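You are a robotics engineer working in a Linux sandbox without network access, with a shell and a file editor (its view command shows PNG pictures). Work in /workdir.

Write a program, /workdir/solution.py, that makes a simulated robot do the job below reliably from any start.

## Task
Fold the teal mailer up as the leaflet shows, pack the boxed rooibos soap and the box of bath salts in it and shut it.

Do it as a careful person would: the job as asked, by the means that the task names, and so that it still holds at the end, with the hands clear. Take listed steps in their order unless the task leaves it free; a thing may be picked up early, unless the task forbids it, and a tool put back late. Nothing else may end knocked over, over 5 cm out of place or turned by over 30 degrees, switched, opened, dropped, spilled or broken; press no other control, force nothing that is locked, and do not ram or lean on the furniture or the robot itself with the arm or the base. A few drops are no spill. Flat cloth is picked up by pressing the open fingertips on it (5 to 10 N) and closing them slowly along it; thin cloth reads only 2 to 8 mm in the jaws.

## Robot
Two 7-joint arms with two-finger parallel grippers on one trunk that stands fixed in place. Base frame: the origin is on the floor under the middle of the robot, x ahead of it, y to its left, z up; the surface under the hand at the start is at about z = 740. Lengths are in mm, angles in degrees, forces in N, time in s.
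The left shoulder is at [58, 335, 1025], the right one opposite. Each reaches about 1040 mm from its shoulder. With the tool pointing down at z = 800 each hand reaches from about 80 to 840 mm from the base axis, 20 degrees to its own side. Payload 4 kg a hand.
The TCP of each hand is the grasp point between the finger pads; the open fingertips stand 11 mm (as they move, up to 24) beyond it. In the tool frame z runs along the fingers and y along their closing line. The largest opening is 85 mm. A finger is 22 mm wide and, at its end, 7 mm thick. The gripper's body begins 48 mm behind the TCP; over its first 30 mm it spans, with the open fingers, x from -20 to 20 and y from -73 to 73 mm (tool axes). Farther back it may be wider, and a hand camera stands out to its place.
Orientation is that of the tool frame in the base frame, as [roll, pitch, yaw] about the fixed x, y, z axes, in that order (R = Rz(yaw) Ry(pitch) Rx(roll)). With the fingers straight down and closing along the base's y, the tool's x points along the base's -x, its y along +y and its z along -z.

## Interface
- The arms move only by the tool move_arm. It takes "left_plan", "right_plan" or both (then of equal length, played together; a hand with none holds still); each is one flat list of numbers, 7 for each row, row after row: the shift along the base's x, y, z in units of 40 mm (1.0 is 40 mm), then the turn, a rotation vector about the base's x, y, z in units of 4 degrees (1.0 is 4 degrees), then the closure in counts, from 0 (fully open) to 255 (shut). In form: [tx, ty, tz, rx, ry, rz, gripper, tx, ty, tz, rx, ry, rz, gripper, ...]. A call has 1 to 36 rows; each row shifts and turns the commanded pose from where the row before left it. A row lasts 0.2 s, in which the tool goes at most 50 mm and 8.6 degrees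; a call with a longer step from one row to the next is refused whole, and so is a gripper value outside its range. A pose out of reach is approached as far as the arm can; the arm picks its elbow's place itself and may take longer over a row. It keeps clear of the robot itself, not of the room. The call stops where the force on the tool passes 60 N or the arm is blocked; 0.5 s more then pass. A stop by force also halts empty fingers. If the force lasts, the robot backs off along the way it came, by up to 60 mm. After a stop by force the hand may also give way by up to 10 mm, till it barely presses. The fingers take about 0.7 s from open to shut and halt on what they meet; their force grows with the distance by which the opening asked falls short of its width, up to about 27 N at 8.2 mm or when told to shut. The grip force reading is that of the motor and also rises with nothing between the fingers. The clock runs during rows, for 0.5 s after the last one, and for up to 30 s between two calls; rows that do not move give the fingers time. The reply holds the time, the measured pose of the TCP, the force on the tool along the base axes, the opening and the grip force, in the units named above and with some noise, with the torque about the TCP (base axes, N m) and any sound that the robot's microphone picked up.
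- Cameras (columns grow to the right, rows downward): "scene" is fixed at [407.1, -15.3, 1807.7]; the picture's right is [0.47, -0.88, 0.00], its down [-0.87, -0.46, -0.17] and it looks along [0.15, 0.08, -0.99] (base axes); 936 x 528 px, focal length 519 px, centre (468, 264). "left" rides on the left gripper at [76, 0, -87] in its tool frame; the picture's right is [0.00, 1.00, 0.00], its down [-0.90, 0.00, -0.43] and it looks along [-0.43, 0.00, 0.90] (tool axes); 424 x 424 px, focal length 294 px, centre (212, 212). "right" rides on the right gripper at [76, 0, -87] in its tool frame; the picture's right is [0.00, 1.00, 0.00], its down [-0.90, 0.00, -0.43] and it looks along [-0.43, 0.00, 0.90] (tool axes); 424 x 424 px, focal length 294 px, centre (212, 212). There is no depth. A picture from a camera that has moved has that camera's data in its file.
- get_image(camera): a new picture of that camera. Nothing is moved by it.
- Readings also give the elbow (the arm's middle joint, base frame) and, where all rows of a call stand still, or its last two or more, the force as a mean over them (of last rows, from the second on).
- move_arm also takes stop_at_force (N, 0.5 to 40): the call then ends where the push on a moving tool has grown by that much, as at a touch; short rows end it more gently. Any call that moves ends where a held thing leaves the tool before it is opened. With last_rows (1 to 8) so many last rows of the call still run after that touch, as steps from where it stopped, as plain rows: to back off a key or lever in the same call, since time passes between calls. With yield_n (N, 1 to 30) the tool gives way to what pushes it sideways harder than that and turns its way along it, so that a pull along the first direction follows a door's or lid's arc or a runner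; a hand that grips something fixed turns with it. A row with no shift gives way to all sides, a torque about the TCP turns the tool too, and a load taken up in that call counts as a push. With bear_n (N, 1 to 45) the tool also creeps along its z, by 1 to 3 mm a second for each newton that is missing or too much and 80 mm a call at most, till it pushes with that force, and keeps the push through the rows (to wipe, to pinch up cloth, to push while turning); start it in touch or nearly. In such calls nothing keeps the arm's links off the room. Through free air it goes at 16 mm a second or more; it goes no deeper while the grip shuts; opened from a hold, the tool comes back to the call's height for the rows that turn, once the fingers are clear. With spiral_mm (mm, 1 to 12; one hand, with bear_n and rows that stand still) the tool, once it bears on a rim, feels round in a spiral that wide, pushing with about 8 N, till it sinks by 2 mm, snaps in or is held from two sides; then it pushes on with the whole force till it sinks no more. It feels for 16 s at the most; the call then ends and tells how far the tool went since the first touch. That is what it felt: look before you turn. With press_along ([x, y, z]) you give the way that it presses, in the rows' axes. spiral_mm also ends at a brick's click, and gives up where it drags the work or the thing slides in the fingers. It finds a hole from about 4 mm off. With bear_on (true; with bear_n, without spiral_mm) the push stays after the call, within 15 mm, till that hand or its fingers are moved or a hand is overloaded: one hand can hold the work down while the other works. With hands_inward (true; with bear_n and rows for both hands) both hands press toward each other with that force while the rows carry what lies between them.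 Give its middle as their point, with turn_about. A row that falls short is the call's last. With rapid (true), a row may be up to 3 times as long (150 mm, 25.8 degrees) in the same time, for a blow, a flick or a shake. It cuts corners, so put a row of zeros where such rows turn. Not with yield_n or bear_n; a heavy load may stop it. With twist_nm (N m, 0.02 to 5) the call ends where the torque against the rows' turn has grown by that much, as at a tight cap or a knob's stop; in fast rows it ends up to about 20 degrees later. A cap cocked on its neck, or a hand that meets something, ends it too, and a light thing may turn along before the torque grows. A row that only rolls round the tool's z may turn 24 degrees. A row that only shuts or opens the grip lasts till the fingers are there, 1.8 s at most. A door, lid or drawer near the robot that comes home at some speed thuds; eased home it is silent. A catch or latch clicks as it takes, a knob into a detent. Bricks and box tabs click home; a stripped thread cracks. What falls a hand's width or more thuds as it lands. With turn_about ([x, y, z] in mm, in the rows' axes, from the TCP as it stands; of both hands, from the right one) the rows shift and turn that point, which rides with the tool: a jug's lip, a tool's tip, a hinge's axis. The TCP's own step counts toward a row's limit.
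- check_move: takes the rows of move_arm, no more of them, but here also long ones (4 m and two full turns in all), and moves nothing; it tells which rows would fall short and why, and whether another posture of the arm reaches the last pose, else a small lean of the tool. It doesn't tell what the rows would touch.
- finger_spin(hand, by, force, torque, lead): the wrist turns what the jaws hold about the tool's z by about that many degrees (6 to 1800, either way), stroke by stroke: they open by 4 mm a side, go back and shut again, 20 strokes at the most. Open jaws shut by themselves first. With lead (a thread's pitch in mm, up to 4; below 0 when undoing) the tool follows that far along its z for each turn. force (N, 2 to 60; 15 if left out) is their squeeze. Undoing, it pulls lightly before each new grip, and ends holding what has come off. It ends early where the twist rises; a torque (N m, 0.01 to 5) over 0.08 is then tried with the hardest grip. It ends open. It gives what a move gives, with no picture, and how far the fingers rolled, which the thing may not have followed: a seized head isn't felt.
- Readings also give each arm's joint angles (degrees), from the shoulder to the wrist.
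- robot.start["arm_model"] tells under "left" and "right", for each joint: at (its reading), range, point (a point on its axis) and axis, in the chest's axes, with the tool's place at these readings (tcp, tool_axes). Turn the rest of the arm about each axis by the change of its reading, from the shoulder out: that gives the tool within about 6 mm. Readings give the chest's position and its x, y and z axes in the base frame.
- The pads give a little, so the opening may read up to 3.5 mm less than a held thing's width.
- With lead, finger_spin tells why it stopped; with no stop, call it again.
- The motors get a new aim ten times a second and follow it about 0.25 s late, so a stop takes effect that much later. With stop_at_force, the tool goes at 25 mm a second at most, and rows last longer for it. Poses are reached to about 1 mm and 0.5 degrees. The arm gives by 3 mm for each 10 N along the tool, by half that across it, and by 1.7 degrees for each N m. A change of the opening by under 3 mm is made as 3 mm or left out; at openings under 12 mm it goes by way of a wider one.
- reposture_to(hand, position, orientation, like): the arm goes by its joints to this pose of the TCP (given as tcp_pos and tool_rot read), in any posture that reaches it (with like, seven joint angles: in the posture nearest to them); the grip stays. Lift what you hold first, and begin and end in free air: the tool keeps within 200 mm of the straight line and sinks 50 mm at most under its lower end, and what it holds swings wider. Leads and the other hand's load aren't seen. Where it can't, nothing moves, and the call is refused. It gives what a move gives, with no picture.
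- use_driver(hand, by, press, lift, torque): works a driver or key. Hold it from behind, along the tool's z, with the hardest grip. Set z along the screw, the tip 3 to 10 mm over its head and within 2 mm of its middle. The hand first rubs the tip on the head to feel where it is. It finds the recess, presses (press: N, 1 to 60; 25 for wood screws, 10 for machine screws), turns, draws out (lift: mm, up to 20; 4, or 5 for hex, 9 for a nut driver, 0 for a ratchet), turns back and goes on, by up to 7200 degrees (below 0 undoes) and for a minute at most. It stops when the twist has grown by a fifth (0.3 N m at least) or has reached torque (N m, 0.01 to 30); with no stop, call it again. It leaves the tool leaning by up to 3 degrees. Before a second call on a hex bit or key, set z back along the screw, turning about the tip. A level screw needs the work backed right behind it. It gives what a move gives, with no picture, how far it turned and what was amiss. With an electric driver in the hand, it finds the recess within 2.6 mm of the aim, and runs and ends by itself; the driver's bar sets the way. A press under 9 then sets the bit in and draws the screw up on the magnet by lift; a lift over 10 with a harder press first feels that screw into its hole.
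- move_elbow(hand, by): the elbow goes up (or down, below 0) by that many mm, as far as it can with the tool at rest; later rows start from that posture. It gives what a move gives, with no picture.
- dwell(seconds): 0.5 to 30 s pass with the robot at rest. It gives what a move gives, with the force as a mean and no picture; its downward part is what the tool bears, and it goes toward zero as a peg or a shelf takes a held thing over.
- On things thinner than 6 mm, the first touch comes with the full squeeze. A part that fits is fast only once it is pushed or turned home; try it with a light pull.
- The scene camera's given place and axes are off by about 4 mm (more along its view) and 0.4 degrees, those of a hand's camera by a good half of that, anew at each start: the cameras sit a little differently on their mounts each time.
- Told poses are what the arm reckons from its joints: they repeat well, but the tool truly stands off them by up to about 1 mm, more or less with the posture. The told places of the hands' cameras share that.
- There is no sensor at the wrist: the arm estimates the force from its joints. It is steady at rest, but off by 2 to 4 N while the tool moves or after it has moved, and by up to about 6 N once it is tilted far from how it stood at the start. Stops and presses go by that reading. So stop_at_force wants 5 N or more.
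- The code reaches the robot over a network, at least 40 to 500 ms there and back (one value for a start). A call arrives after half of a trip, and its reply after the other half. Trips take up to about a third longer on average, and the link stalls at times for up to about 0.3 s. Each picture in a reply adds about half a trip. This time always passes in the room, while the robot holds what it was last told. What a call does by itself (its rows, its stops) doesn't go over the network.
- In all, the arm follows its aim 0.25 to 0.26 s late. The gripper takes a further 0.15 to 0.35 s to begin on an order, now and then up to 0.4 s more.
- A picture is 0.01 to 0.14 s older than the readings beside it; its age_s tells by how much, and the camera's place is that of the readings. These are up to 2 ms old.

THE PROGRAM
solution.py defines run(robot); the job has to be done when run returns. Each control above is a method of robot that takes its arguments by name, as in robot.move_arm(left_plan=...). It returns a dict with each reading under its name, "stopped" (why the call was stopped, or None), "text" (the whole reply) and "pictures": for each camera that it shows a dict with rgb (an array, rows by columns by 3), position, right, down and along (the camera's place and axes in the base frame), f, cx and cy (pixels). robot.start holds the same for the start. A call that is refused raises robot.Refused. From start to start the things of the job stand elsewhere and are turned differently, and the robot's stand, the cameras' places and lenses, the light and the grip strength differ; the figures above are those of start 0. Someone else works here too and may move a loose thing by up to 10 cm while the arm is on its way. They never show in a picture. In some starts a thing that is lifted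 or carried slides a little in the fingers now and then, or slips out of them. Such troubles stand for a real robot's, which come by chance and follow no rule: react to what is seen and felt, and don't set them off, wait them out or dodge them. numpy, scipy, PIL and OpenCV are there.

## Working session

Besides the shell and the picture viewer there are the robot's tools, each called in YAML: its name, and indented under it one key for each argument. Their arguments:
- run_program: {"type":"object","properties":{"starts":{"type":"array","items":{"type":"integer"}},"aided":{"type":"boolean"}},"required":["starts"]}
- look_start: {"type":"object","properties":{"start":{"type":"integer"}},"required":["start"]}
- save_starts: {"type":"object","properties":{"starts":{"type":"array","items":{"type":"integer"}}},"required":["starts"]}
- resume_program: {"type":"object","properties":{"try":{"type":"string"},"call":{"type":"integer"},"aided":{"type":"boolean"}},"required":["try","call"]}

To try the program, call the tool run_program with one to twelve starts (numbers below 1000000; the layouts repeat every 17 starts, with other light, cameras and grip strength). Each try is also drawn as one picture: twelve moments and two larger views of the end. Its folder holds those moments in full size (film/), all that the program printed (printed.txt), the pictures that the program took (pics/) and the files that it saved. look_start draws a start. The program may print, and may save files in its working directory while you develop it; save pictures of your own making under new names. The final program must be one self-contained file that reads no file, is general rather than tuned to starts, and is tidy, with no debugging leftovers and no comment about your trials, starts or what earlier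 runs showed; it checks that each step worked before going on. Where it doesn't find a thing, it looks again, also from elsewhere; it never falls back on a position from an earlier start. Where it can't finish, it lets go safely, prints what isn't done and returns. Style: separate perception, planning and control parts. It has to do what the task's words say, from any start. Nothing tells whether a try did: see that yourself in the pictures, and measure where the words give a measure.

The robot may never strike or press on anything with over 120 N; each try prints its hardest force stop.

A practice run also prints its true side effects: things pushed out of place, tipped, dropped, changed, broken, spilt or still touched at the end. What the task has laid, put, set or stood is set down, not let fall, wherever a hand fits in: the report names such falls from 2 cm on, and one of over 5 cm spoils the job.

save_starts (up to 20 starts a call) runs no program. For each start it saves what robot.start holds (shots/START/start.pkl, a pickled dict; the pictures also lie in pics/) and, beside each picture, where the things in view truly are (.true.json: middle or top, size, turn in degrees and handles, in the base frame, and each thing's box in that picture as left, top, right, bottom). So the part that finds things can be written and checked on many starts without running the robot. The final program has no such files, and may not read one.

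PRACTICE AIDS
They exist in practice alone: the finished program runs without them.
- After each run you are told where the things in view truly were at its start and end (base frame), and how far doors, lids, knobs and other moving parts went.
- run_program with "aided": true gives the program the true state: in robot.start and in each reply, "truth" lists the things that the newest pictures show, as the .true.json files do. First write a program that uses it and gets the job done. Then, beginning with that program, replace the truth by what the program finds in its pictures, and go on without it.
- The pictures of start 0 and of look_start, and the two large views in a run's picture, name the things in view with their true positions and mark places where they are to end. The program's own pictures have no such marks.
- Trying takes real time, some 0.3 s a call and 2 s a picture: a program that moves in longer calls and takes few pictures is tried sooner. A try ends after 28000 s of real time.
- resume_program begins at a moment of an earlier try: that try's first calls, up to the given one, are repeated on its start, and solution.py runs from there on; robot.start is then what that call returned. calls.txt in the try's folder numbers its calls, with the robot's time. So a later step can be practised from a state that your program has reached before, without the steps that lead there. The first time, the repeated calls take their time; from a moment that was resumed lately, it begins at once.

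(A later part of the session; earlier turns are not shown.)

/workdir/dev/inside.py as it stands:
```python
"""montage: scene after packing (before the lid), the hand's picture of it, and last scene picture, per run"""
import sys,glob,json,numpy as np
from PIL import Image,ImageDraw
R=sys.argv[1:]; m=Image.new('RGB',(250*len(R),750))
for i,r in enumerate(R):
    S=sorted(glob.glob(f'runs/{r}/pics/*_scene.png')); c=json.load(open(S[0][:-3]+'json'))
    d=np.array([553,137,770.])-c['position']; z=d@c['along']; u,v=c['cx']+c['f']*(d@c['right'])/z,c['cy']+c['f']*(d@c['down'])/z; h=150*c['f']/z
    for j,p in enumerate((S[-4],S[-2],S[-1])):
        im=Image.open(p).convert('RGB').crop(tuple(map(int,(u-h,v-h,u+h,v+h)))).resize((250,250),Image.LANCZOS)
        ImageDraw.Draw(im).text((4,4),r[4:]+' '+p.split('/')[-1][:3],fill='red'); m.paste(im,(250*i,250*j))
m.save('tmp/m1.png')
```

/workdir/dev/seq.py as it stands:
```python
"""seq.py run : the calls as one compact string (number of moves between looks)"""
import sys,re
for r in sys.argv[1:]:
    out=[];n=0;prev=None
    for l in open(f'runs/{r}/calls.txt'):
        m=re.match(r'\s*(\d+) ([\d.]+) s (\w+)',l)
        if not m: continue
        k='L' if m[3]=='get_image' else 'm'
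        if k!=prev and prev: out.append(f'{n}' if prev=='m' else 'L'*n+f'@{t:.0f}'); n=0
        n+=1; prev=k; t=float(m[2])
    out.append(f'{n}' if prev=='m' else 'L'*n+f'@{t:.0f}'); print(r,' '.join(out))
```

View /workdir/tmp/m1.png

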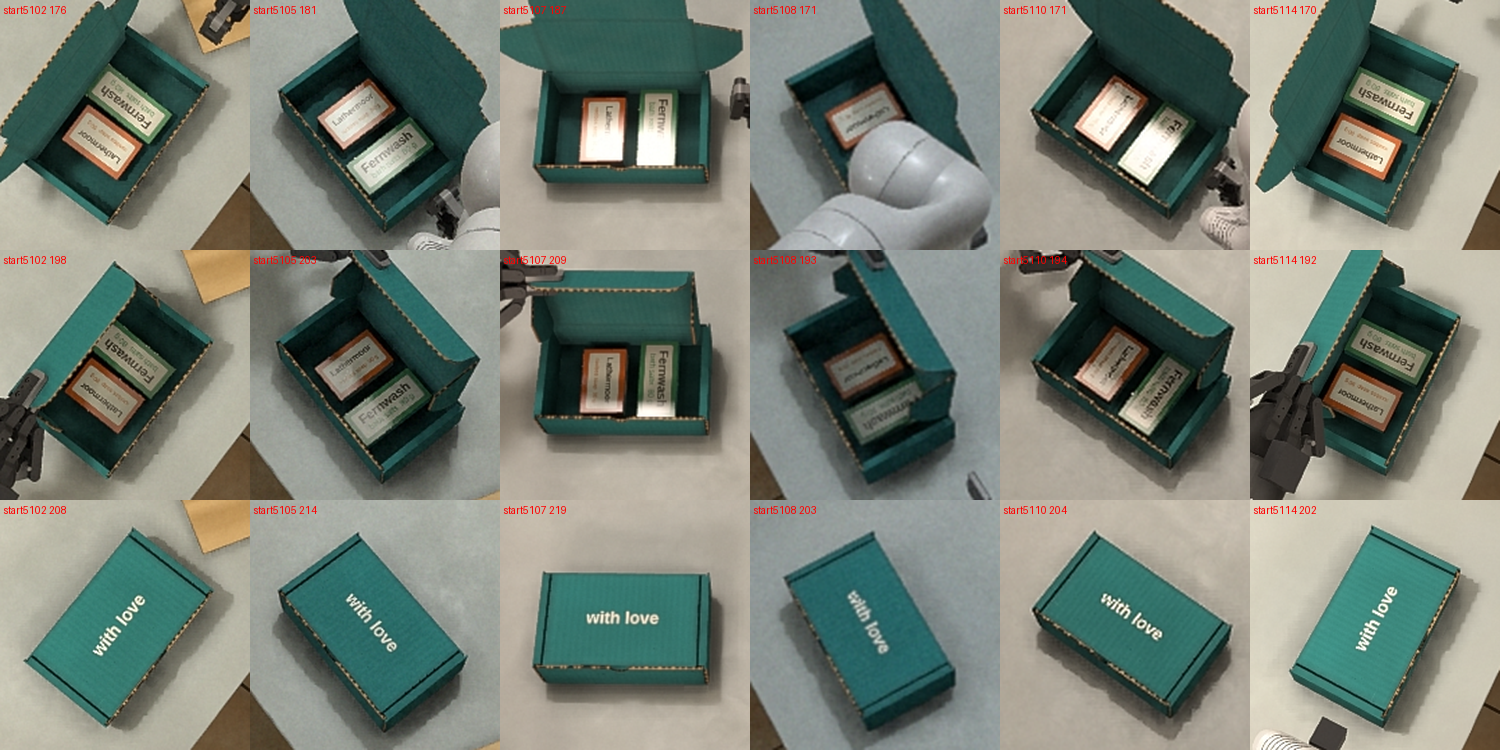

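run_program:
  starts: [5100,5101,5103,5104,5106,5109]
  aided: false

```text
start 5100: the program ran to its end; ended at 473 s after 184 calls; force stops 0; side effects: none; picture: runs/094_start5100/film.png
truly, at the start (base frame, mm): teal mailer middle [577.0, 259.0, 741.0], turned -113.0 degrees; boxed rooibos soap middle [573.0, -173.0, 757.0], turned -58.0 degrees; teal mailer inside top [581.0, 257.0, 743.0], turned -113.0 degrees; box of bath salts middle [652.0, -125.0, 757.0], turned -58.0 degrees; teal mailer front wall middle [494.0, 295.0, 741.0], turned to 0.0 degrees (shut 90.0, open 0.0); teal mailer right front ear middle [447.0, 183.0, 741.0], turned to -0.0 degrees (shut 90.0, open 0.0); teal mailer right outer wall middle [525.0, 139.0, 741.0], turned to -0.0 degrees (shut 90.0, open 0.0); teal mailer right wall top middle [512.0, 107.0, 741.0], turned to 0.0 degrees (shut 90.0, open 0.0); teal mailer left front ear middle [544.0, 405.0, 741.0], turned to -0.0 degrees (shut 90.0, open 0.0); teal mailer right inner wall middle [498.0, 76.0, 741.0], turned to 0.0 degrees (shut 90.0, open 0.0); teal mailer back wall middle [660.0, 222.0, 741.0], turned to -0.0 degrees (shut 90.0, open 0.0); teal mailer left outer wall middle [629.0, 378.0, 741.0], turned to -0.0 degrees (shut 90.0, open 0.0); teal mailer right back ear middle [611.0, 112.0, 741.0], turned to 0.0 degrees (shut 90.0, open 0.0); toiletries board middle [612.0, -149.0, 744.0], turned -58.0 degrees; teal mailer left wall top middle [643.0, 410.0, 741.0], turned to 0.0 degrees (shut 90.0, open 0.0); teal mailer left back ear middle [707.0, 334.0, 741.0], turned to 0.0 degrees (shut 90.0, open 0.0)
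truly, at the end (base frame, mm): teal mailer middle [554.0, 131.0, 741.0], turned -90.0 degrees; toiletries board middle [612.0, -149.0, 744.0], turned -58.0 degrees; teal mailer right wall top middle [553.0, 36.0, 805.0], turned to 89.2 degrees (shut 90.0, open 0.0); teal mailer right outer wall middle [553.0, 33.0, 773.0], turned to 89.6 degrees (shut 90.0, open 0.0); teal mailer right lid wing middle [553.0, 45.0, 781.0], turned to 92.2 degrees (shut 90.0, open 0.0); teal mailer left wall top middle [554.0, 226.0, 804.0], turned to 90.8 degrees (shut 90.0, open 0.0); teal mailer left outer wall middle [554.0, 230.0, 773.0], turned to 89.6 degrees (shut 90.0, open 0.0); teal mailer left inner wall middle [554.0, 223.0, 773.0], turned to 88.6 degrees (shut 90.0, open 0.0); teal mailer back wall middle [612.0, 131.0, 773.0], turned to 91.1 degrees (shut 90.0, open 0.0); teal mailer lid middle [554.0, 131.0, 804.0], turned to 89.4 degrees (shut 90.0, open 0.0); teal mailer tuck flap middle [497.0, 132.0, 775.0], turned to 90.2 degrees (shut 90.0, open 0.0); teal mailer front wall middle [494.0, 132.0, 773.0], turned to 89.2 degrees (shut 90.0, open 0.0); mailer leaflet middle [994.0, 128.0, 873.0], turned -77.0 degrees
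truly, parts that move: teal mailer front wall turns from 90 (shut) to 0 (open) degrees: 0 at the start, 0 to 136.4 on the way, 89.2 at the end; teal mailer right front ear turns from 90 (shut) to 0 (open) degrees: -0 at the start, -2.9 to 146 on the way, 89.5 at the end; teal mailer right outer wall turns from 90 (shut) to 0 (open) degrees: -0 at the start, -0.1 to 90.5 on the way, 89.6 at the end; teal mailer right wall top turns from 90 (shut) to 0 (open) degrees: 0 at the start, -1.4 to 91.8 on the way, 89.2 at the end; teal mailer left front ear turns from 90 (shut) to 0 (open) degrees: -0 at the start, -2.9 to 149 on the way, 89.5 at the end; teal mailer right inner wall turns from 90 (shut) to 0 (open) degrees: 0 at the start, 0 to 134.2 on the way, 90.1 at the end; teal mailer back wall turns from 90 (shut) to 0 (open) degrees: -0 at the start, -0 to 134.9 on the way, 91.1 at the end; teal mailer left outer wall turns from 90 (shut) to 0 (open) degrees: -0 at the start, -0.2 to 90.5 on the way, 89.6 at the end
The mailer is folded, packed and shut.

start 5101: the program ran to its end; ended at 505 s after 176 calls; force stops 0; side effects: none; picture: runs/094_start5101/film.png
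truly, at the start (base frame, mm): teal mailer middle [508.0, 152.0, 741.0], turned -143.0 degrees; boxed rooibos soap middle [623.0, -222.0, 757.0], turned 112.0 degrees; teal mailer inside top [511.0, 148.0, 743.0], turned -143.0 degrees; box of bath salts middle [537.0, -256.0, 757.0], turned 112.0 degrees; toiletries board middle [580.0, -239.0, 744.0], turned 112.0 degrees; teal mailer front wall middle [453.0, 223.0, 741.0], turned to 0.0 degrees (shut 90.0, open 0.0); teal mailer left front ear middle [550.0, 296.0, 741.0], turned to -0.0 degrees (shut 90.0, open 0.0); teal mailer left outer wall middle [611.0, 231.0, 741.0], turned to -0.0 degrees (shut 90.0, open 0.0); teal mailer left wall top middle [639.0, 252.0, 741.0], turned to 0.0 degrees (shut 90.0, open 0.0); teal mailer right lid wing middle [530.0, -58.0, 741.0], turned to 0.0 degrees (shut 90.0, open 0.0); teal mailer right front ear middle [358.0, 149.0, 741.0], turned to -0.0 degrees (shut 90.0, open 0.0); teal mailer back wall middle [563.0, 80.0, 741.0], turned to -0.0 degrees (shut 90.0, open 0.0); teal mailer left inner wall middle [666.0, 273.0, 741.0], turned to 0.0 degrees (shut 90.0, open 0.0); teal mailer right outer wall middle [405.0, 73.0, 741.0], turned to -0.0 degrees (shut 90.0, open 0.0); teal mailer left back ear middle [659.0, 154.0, 741.0], turned to 0.0 degrees (shut 90.0, open 0.0); teal mailer right wall top middle [377.0, 52.0, 741.0], turned to -0.0 degrees (shut 90.0, open 0.0)
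truly, at the end (base frame, mm): teal mailer middle [549.0, 132.0, 741.0], turned -90.0 degrees; teal mailer right wall top middle [549.0, 37.0, 805.0], turned to 89.5 degrees (shut 90.0, open 0.0); teal mailer right outer wall middle [549.0, 34.0, 773.0], turned to 89.6 degrees (shut 90.0, open 0.0); teal mailer right lid wing middle [549.0, 46.0, 780.0], turned to 92.4 degrees (shut 90.0, open 0.0); teal mailer left wall top middle [550.0, 227.0, 805.0], turned to 90.1 degrees (shut 90.0, open 0.0); teal mailer left outer wall middle [550.0, 231.0, 773.0], turned to 89.6 degrees (shut 90.0, open 0.0); teal mailer left inner wall middle [550.0, 224.0, 773.0], turned to 89.2 degrees (shut 90.0, open 0.0); toiletries board middle [580.0, -239.0, 744.0], turned 112.0 degrees; teal mailer back wall middle [608.0, 132.0, 773.0], turned to 91.0 degrees (shut 90.0, open 0.0); teal mailer lid middle [550.0, 132.0, 804.0], turned to 89.7 degrees (shut 90.0, open 0.0); teal mailer tuck flap middle [493.0, 132.0, 775.0], turned to 89.9 degrees (shut 90.0, open 0.0); teal mailer front wall middle [490.0, 132.0, 773.0], turned to 89.3 degrees (shut 90.0, open 0.0); mailer leaflet middle [999.0, 164.0, 873.0], turned -90.0 degrees
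truly, parts that move: teal mailer front wall turns from 90 (shut) to 0 (open) degrees: 0 at the start, 0 to 137.1 on the way, 89.3 at the end; teal mailer left front ear turns from 90 (shut) to 0 (open) degrees: -0 at the start, -3.9 to 145.8 on the way, 89.5 at the end; teal mailer left outer wall turns from 90 (shut) to 0 (open) degrees: -0 at the start, -0.2 to 90.5 on the way, 89.6 at the end; teal mailer left wall top turns from 90 (shut) to 0 (open) degrees: 0 at the start, -1.5 to 91.1 on the way, 90.1 at the end; teal mailer right lid wing turns from 90 (shut) to 0 (open) degrees: 0 at the start, 0 to 161 on the way, 92.4 at the end; teal mailer right front ear turns from 90 (shut) to 0 (open) degrees: -0 at the start, -3.9 to 146.9 on the way, 89.5 at the end; teal mailer back wall turns from 90 (shut) to 0 (open) degrees: -0 at the start, -0 to 135.7 on the way, 91 at the end; teal mailer left inner wall turns from 90 (shut) to 0 (open) degrees: 0 at the start, 0 to 127.3 on the way, 89.2 at the end
The mailer is folded, packed and shut.

start 5103: the program ran to its end; ended at 485 s after 174 calls; force stops 0; side effects: none; picture: runs/094_start5103/film.png
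truly, at the start (base frame, mm): teal mailer middle [437.0, 169.0, 741.0], turned -82.0 degrees; boxed rooibos soap middle [461.0, -201.0, 757.0], turned -135.0 degrees; teal mailer inside top [441.0, 170.0, 743.0], turned -82.0 degrees; box of bath salts middle [526.0, -266.0, 757.0], turned -135.0 degrees; teal mailer back wall middle [527.0, 182.0, 741.0], turned to -0.0 degrees (shut 90.0, open 0.0); teal mailer lid middle [615.0, 196.0, 741.0], turned to -0.0 degrees (shut 90.0, open 0.0); teal mailer right back ear middle [544.0, 62.0, 741.0], turned to 0.0 degrees (shut 90.0, open 0.0); toiletries board middle [494.0, -233.0, 744.0], turned -135.0 degrees; teal mailer left back ear middle [508.0, 302.0, 741.0], turned to 0.0 degrees (shut 90.0, open 0.0); teal mailer right outer wall middle [457.0, 40.0, 741.0], turned to -0.0 degrees (shut 90.0, open 0.0); teal mailer right lid wing middle [632.0, 86.0, 741.0], turned to 0.0 degrees (shut 90.0, open 0.0); teal mailer left lid wing middle [599.0, 305.0, 741.0], turned to 0.0 degrees (shut 90.0, open 0.0); teal mailer left outer wall middle [418.0, 298.0, 741.0], turned to -0.0 degrees (shut 90.0, open 0.0); teal mailer front wall middle [348.0, 156.0, 741.0], turned to 0.0 degrees (shut 90.0, open 0.0); teal mailer right wall top middle [462.0, 6.0, 741.0], turned to 0.0 degrees (shut 90.0, open 0.0); teal mailer left wall top middle [413.0, 332.0, 741.0], turned to 0.0 degrees (shut 90.0, open 0.0)
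truly, at the end (base frame, mm): teal mailer middle [549.0, 123.0, 741.0], turned -93.0 degrees; teal mailer right wall top middle [545.0, 28.0, 805.0], turned to 86.2 degrees (shut 90.0, open 0.0); teal mailer left wall top middle [554.0, 218.0, 804.0], turned to 92.0 degrees (shut 90.0, open 0.0); teal mailer right outer wall middle [544.0, 24.0, 773.0], turned to 89.6 degrees (shut 90.0, open 0.0); teal mailer right lid wing middle [545.0, 36.0, 780.0], turned to 90.2 degrees (shut 90.0, open 0.0); teal mailer left outer wall middle [554.0, 221.0, 773.0], turned to 89.6 degrees (shut 90.0, open 0.0); teal mailer left inner wall middle [553.0, 214.0, 773.0], turned to 87.3 degrees (shut 90.0, open 0.0); teal mailer back wall middle [607.0, 120.0, 773.0], turned to 91.1 degrees (shut 90.0, open 0.0); mailer leaflet middle [879.0, -52.0, 873.0], turned -94.0 degrees; teal mailer lid middle [549.0, 123.0, 804.0], turned to 89.6 degrees (shut 90.0, open 0.0); toiletries board middle [494.0, -233.0, 744.0], turned -135.0 degrees; teal mailer tuck flap middle [493.0, 125.0, 775.0], turned to 90.1 degrees (shut 90.0, open 0.0); teal mailer front wall middle [490.0, 126.0, 773.0], turned to 89.2 degrees (shut 90.0, open 0.0); small orange t-shirt middle [862.0, 446.0, 773.0], its own corners (two of the hem, then the upper outer ends) [[797.0, 440.0, 741.0], [845.0, 443.0, 741.0], [895.0, 346.0, 741.0], [808.0, 519.0, 741.0]], the middle of its top edge [942.0, 433.0, 742.0], 19% lying open
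truly, parts that move: teal mailer back wall turns from 90 (shut) to 0 (open) degrees: -0 at the start, -0 to 134.9 on the way, 91.1 at the end; teal mailer lid turns from 90 (shut) to 0 (open) degrees: -0 at the start, -30.7 to 94.7 on the way, 89.6 at the end; teal mailer right back ear turns from 90 (shut) to 0 (open) degrees: 0 at the start, -1.3 to 146.9 on the way, 89.5 at the end; teal mailer left back ear turns from 90 (shut) to 0 (open) degrees: 0 at the start, -1.3 to 152.5 on the way, 89.5 at the end; teal mailer right outer wall turns from 90 (shut) to 0 (open) degrees: -0 at the start, -0.1 to 90.5 on the way, 89.6 at the end; teal mailer right lid wing turns from 90 (shut) to 0 (open) degrees: 0 at the start, -1.4 to 157.4 on the way, 90.2 at the end; teal mailer left lid wing turns from 90 (shut) to 0 (open) degrees: 0 at the start, -0.7 to 158.4 on the way, 90.9 at the end; teal mailer left outer wall turns from 90 (shut) to 0 (open) degrees: -0 at the start, -0 to 90.5 on the way, 89.6 at the end
The mailer is folded, packed and shut.

start 5104: the program ran to its end; ended at 465 s after 173 calls; force stops 0; side effects: none; picture: runs/094_start5104/film.png
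truly, at the start (base frame, mm): teal mailer middle [529.0, 194.0, 741.0], turned -100.0 degrees; boxed rooibos soap middle [513.0, -183.0, 757.0], turned 35.0 degrees; teal mailer inside top [533.0, 194.0, 743.0], turned -100.0 degrees; box of bath salts middle [461.0, -108.0, 757.0], turned 35.0 degrees; teal mailer front wall middle [441.0, 210.0, 741.0], turned to 0.0 degrees (shut 90.0, open 0.0); teal mailer left front ear middle [463.0, 329.0, 741.0], turned to -0.0 degrees (shut 90.0, open 0.0); teal mailer left outer wall middle [552.0, 322.0, 741.0], turned to -0.0 degrees (shut 90.0, open 0.0); teal mailer left wall top middle [558.0, 357.0, 741.0], turned to 0.0 degrees (shut 90.0, open 0.0); teal mailer left inner wall middle [564.0, 390.0, 741.0], turned to 0.0 degrees (shut 90.0, open 0.0); teal mailer back wall middle [619.0, 178.0, 741.0], turned to -0.0 degrees (shut 90.0, open 0.0); teal mailer left back ear middle [638.0, 298.0, 741.0], turned to 0.0 degrees (shut 90.0, open 0.0); teal mailer right front ear middle [420.0, 91.0, 741.0], turned to -0.0 degrees (shut 90.0, open 0.0); toiletries board middle [487.0, -146.0, 744.0], turned 35.0 degrees; teal mailer right outer wall middle [507.0, 66.0, 741.0], turned to -0.0 degrees (shut 90.0, open 0.0); teal mailer right wall top middle [501.0, 32.0, 741.0], turned to 0.0 degrees (shut 90.0, open 0.0); teal mailer right back ear middle [596.0, 59.0, 741.0], turned to 0.0 degrees (shut 90.0, open 0.0)
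truly, at the end (base frame, mm): teal mailer middle [558.0, 130.0, 741.0], turned -90.0 degrees; teal mailer right wall top middle [558.0, 35.0, 805.0], turned to 89.1 degrees (shut 90.0, open 0.0); teal mailer right outer wall middle [558.0, 32.0, 773.0], turned to 89.6 degrees (shut 90.0, open 0.0); teal mailer right lid wing middle [558.0, 44.0, 780.0], turned to 90.5 degrees (shut 90.0, open 0.0); teal mailer left wall top middle [558.0, 226.0, 804.0], turned to 90.8 degrees (shut 90.0, open 0.0); teal mailer left outer wall middle [558.0, 229.0, 773.0], turned to 89.6 degrees (shut 90.0, open 0.0); teal mailer left inner wall middle [558.0, 222.0, 773.0], turned to 88.6 degrees (shut 90.0, open 0.0); toiletries board middle [487.0, -146.0, 744.0], turned 35.0 degrees; teal mailer back wall middle [616.0, 130.0, 773.0], turned to 91.1 degrees (shut 90.0, open 0.0); teal mailer lid middle [558.0, 130.0, 804.0], turned to 89.6 degrees (shut 90.0, open 0.0); teal mailer tuck flap middle [501.0, 130.0, 775.0], turned to 90.0 degrees (shut 90.0, open 0.0); teal mailer front wall middle [498.0, 130.0, 773.0], turned to 89.3 degrees (shut 90.0, open 0.0); mailer leaflet middle [974.0, 165.0, 873.0], turned -90.0 degrees; small orange t-shirt middle [862.0, 596.0, 773.0], its own corners (two of the hem, then the upper outer ends) [[797.0, 590.0, 741.0], [845.0, 594.0, 741.0], [895.0, 496.0, 741.0], [808.0, 669.0, 741.0]], the middle of its top edge [942.0, 583.0, 742.0], 19% lying open
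truly, parts that move: teal mailer front wall turns from 90 (shut) to 0 (open) degrees: 0 at the start, 0 to 136.3 on the way, 89.3 at the end; teal mailer left front ear turns from 90 (shut) to 0 (open) degrees: -0 at the start, -2.7 to 147.4 on the way, 89.5 at the end; teal mailer left outer wall turns from 90 (shut) to 0 (open) degrees: -0 at the start, -0.1 to 90.5 on the way, 89.6 at the end; teal mailer left wall top turns from 90 (shut) to 0 (open) degrees: 0 at the start, -1.5 to 92.8 on the way, 90.8 at the end; teal mailer left inner wall turns from 90 (shut) to 0 (open) degrees: 0 at the start, 0 to 130.9 on the way, 88.6 at the end; teal mailer back wall turns from 90 (shut) to 0 (open) degrees: -0 at the start, -0 to 134.9 on the way, 91.1 at the end; teal mailer left back ear turns from 90 (shut) to 0 (open) degrees: 0 at the start, -1.2 to 149.1 on the way, 89.5 at the end; teal mailer right front ear turns from 90 (shut) to 0 (open) degrees: -0 at the start, -2.7 to 148.4 on the way, 89.5 at the end
The mailer is folded, packed and shut.

start 5106: the program ran to its end; ended at 446 s after 176 calls; force stops 0; side effects: none; picture: runs/094_start5106/film.png
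truly, at the start (base frame, mm): teal mailer middle [470.0, 162.0, 741.0], turned -113.0 degrees; boxed rooibos soap middle [379.0, -235.0, 757.0], turned -96.0 degrees; teal mailer inside top [474.0, 160.0, 743.0], turned -113.0 degrees; box of bath salts middle [471.0, -246.0, 757.0], turned -96.0 degrees; toiletries board middle [425.0, -240.0, 744.0], turned -96.0 degrees; teal mailer left outer wall middle [522.0, 281.0, 741.0], turned to -0.0 degrees (shut 90.0, open 0.0); teal mailer left wall top middle [536.0, 313.0, 741.0], turned to 0.0 degrees (shut 90.0, open 0.0); teal mailer left back ear middle [600.0, 238.0, 741.0], turned to 0.0 degrees (shut 90.0, open 0.0); teal mailer back wall middle [554.0, 126.0, 741.0], turned to -0.0 degrees (shut 90.0, open 0.0); teal mailer left front ear middle [437.0, 308.0, 741.0], turned to -0.0 degrees (shut 90.0, open 0.0); teal mailer front wall middle [387.0, 198.0, 741.0], turned to 0.0 degrees (shut 90.0, open 0.0); teal mailer left inner wall middle [549.0, 345.0, 741.0], turned to 0.0 degrees (shut 90.0, open 0.0); teal mailer left lid wing middle [679.0, 192.0, 741.0], turned to 0.0 degrees (shut 90.0, open 0.0); teal mailer lid middle [635.0, 91.0, 741.0], turned to -0.0 degrees (shut 90.0, open 0.0); teal mailer right outer wall middle [419.0, 43.0, 741.0], turned to -0.0 degrees (shut 90.0, open 0.0); teal mailer right back ear middle [504.0, 15.0, 741.0], turned to 0.0 degrees (shut 90.0, open 0.0)
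truly, at the end (base frame, mm): teal mailer right wall top middle [556.0, 40.0, 805.0], turned to 89.5 degrees (shut 90.0, open 0.0); teal mailer right outer wall middle [556.0, 37.0, 773.0], turned to 89.6 degrees (shut 90.0, open 0.0); teal mailer right lid wing middle [556.0, 48.0, 781.0], turned to 89.5 degrees (shut 90.0, open 0.0); teal mailer left wall top middle [562.0, 230.0, 805.0], turned to 88.0 degrees (shut 90.0, open 0.0); teal mailer left outer wall middle [562.0, 234.0, 773.0], turned to 89.6 degrees (shut 90.0, open 0.0); teal mailer left inner wall middle [562.0, 226.0, 774.0], turned to 91.3 degrees (shut 90.0, open 0.0); teal mailer back wall middle [617.0, 133.0, 773.0], turned to 91.1 degrees (shut 90.0, open 0.0); teal mailer lid middle [559.0, 135.0, 804.0], turned to 89.4 degrees (shut 90.0, open 0.0); teal mailer tuck flap middle [503.0, 137.0, 775.0], turned to 90.2 degrees (shut 90.0, open 0.0); teal mailer front wall middle [500.0, 137.0, 773.0], turned to 89.3 degrees (shut 90.0, open 0.0); toiletries board middle [425.0, -240.0, 744.0], turned -96.0 degrees; mailer leaflet middle [945.0, 103.0, 873.0], turned -86.0 degrees; small orange t-shirt middle [862.0, 546.0, 773.0], its own corners (two of the hem, then the upper outer ends) [[797.0, 540.0, 741.0], [845.0, 544.0, 741.0], [895.0, 446.0, 741.0], [808.0, 619.0, 741.0]], the middle of its top edge [942.0, 533.0, 742.0], 19% lying open
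truly, parts that move: teal mailer left outer wall turns from 90 (shut) to 0 (open) degrees: -0 at the start, -0.1 to 90.5 on the way, 89.6 at the end; teal mailer left wall top turns from 90 (shut) to 0 (open) degrees: 0 at the start, -1.7 to 89.7 on the way, 88 at the end; teal mailer left back ear turns from 90 (shut) to 0 (open) degrees: 0 at the start, -1.1 to 147.3 on the way, 89.5 at the end; teal mailer back wall turns from 90 (shut) to 0 (open) degrees: -0 at the start, -0 to 135.2 on the way, 91.1 at the end; teal mailer left front ear turns from 90 (shut) to 0 (open) degrees: -0 at the start, -3.2 to 147.6 on the way, 89.5 at the end; teal mailer front wall turns from 90 (shut) to 0 (open) degrees: 0 at the start, 0 to 136.7 on the way, 89.3 at the end; teal mailer left inner wall turns from 90 (shut) to 0 (open) degrees: 0 at the start, 0 to 127.8 on the way, 91.3 at the end; teal mailer left lid wing turns from 90 (shut) to 0 (open) degrees: 0 at the start, -0.4 to 158.7 on the way, 90.8 at the end
The mailer is folded, packed and shut.

start 5109: the program ran to its end; ended at 482 s after 175 calls; force stops 0; side effects: none; picture: runs/094_start5109/film.png
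truly, at the start (base frame, mm): teal mailer middle [478.0, 96.0, 741.0], turned -107.0 degrees; boxed rooibos soap middle [383.0, -211.0, 757.0], turned -129.0 degrees; teal mailer inside top [482.0, 94.0, 743.0], turned -107.0 degrees; box of bath salts middle [455.0, -269.0, 757.0], turned -129.0 degrees; teal mailer left outer wall middle [515.0, 220.0, 741.0], turned to -0.0 degrees (shut 90.0, open 0.0); teal mailer left back ear middle [598.0, 186.0, 741.0], turned to 0.0 degrees (shut 90.0, open 0.0); teal mailer back wall middle [565.0, 69.0, 741.0], turned to -0.0 degrees (shut 90.0, open 0.0); teal mailer left wall top middle [525.0, 253.0, 741.0], turned to 0.0 degrees (shut 90.0, open 0.0); teal mailer left front ear middle [427.0, 237.0, 741.0], turned to -0.0 degrees (shut 90.0, open 0.0); teal mailer left inner wall middle [535.0, 286.0, 741.0], turned to 0.0 degrees (shut 90.0, open 0.0); teal mailer front wall middle [391.0, 122.0, 741.0], turned to 0.0 degrees (shut 90.0, open 0.0); toiletries board middle [419.0, -240.0, 744.0], turned -129.0 degrees; teal mailer left lid wing middle [682.0, 149.0, 741.0], turned to 0.0 degrees (shut 90.0, open 0.0); teal mailer lid middle [650.0, 44.0, 741.0], turned to -0.0 degrees (shut 90.0, open 0.0); teal mailer right outer wall middle [440.0, -29.0, 741.0], turned to -0.0 degrees (shut 90.0, open 0.0); teal mailer right back ear middle [528.0, -46.0, 741.0], turned to 0.0 degrees (shut 90.0, open 0.0)
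truly, at the end (base frame, mm): teal mailer middle [552.0, 135.0, 741.0], turned -90.0 degrees; teal mailer right wall top middle [552.0, 40.0, 805.0], turned to 88.6 degrees (shut 90.0, open 0.0); teal mailer right outer wall middle [552.0, 37.0, 773.0], turned to 89.6 degrees (shut 90.0, open 0.0); teal mailer right lid wing middle [552.0, 48.0, 780.0], turned to 89.4 degrees (shut 90.0, open 0.0); teal mailer left wall top middle [552.0, 231.0, 804.0], turned to 91.6 degrees (shut 90.0, open 0.0); teal mailer left outer wall middle [552.0, 234.0, 773.0], turned to 89.6 degrees (shut 90.0, open 0.0); teal mailer left inner wall middle [552.0, 227.0, 773.0], turned to 87.8 degrees (shut 90.0, open 0.0); teal mailer back wall middle [610.0, 135.0, 773.0], turned to 91.1 degrees (shut 90.0, open 0.0); teal mailer lid middle [552.0, 135.0, 804.0], turned to 89.7 degrees (shut 90.0, open 0.0); mailer leaflet middle [904.0, 37.0, 873.0], turned -90.0 degrees; teal mailer tuck flap middle [495.0, 135.0, 775.0], turned to 89.9 degrees (shut 90.0, open 0.0); teal mailer front wall middle [492.0, 135.0, 773.0], turned to 89.3 degrees (shut 90.0, open 0.0); toiletries board middle [419.0, -240.0, 744.0], turned -129.0 degrees; small orange t-shirt middle [862.0, 496.0, 773.0], its own corners (two of the hem, then the upper outer ends) [[797.0, 490.0, 741.0], [845.0, 493.0, 741.0], [895.0, 396.0, 741.0], [808.0, 569.0, 741.0]], the middle of its top edge [942.0, 483.0, 742.0], 19% lying open
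truly, parts that move: teal mailer left outer wall turns from 90 (shut) to 0 (open) degrees: -0 at the start, -0.2 to 90.5 on the way, 89.6 at the end; teal mailer left back ear turns from 90 (shut) to 0 (open) degrees: 0 at the start, -1.3 to 147.9 on the way, 89.5 at the end; teal mailer back wall turns from 90 (shut) to 0 (open) degrees: -0 at the start, -0 to 134.8 on the way, 91.1 at the end; teal mailer left wall top turns from 90 (shut) to 0 (open) degrees: 0 at the start, -1.6 to 92.9 on the way, 91.6 at the end; teal mailer left front ear turns from 90 (shut) to 0 (open) degrees: -0 at the start, -3.2 to 146.4 on the way, 89.5 at the end; teal mailer left inner wall turns from 90 (shut) to 0 (open) degrees: 0 at the start, 0 to 132.1 on the way, 87.8 at the end; teal mailer front wall turns from 90 (shut) to 0 (open) degrees: 0 at the start, 0 to 136.6 on the way, 89.3 at the end; teal mailer left lid wing turns from 90 (shut) to 0 (open) degrees: 0 at the start, -0.6 to 159.7 on the way, 91.6 at the end
The mailer is folded, packed and shut.
```

```bash
cd /workdir && python3 dev/inside.py $(ls runs | grep ^094); python3 dev/seq.py $(ls runs | grep ^094) | cut -c1-400
```

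```text
094_start5100 1 LLL@5 3 LLL@15 1 LLL@17 3 LLL@25 7 LLLLL@53 11 LL@98 4 LL@117 8 LL@148 8 LL@178 13 LLL@229 15 LL@278 9 L@316 1 L@318 3 L@326 1 LLL@329 1 L@334 6 L@348 1 L@351 3 L@358 1 LLL@362 1 L@367 5 LLL@382 11 LL@422 5 LL@443 8 LLL@473
094_start5101 1 LLL@7 3 LLL@18 7 LLLLL@50 11 LL@99 4 LL@121 8 LL@155 8 LL@188 13 LLL@237 15 LL@289 11 L@331 1 L@334 3 L@342 1 LLL@348 1 L@352 6 L@370 1 L@373 3 L@381 1 LLL@387 1 L@391 5 LLL@407 11 LL@450 5 LL@472 8 LLL@504
094_start5103 1 LLL@5 3 LLL@13 7 LLLLL@42 11 LL@87 4 LL@108 8 LL@140 8 LL@171 12 LLL@223 15 LL@273 11 L@315 1 L@318 3 L@325 1 LLL@332 1 L@337 6 L@352 1 L@356 3 L@364 1 LLL@370 1 L@374 5 LLL@390 11 LL@432 5 LL@455 7 LLL@485
094_start5104 1 LLL@5 3 LLL@13 7 LLLLL@43 11 LL@88 4 LL@107 8 LL@138 8 LL@169 12 LLL@220 15 LL@269 9 L@304 1 L@309 3 L@316 1 LLL@321 1 L@326 6 L@340 1 L@344 3 L@352 1 LLL@358 1 L@362 5 LLL@375 11 LL@415 5 LL@435 8 LLL@465
094_start5106 1 LLL@4 3 LLL@12 7 LLLLL@40 11 LL@82 4 LL@102 8 LL@132 8 LL@162 12 LLL@207 15 LL@255 12 L@294 1 L@297 3 L@303 1 LLL@306 1 L@311 6 L@325 1 L@329 3 L@335 1 LLL@338 1 L@342 5 LLL@356 11 LL@394 5 LL@416 8 LLL@446
094_start5109 1 LLL@5 3 LLL@14 7 LLLLL@43 11 LL@89 4 LL@110 8 LL@142 8 LL@174 12 LLL@224 16 LL@276 11 L@318 1 L@322 3 L@330 1 LLL@335 1 L@340 6 L@354 1 L@358 3 L@365 1 LLL@370 1 L@375 5 LLL@389 11 LL@431 5 LL@452 7 LLL@482
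```

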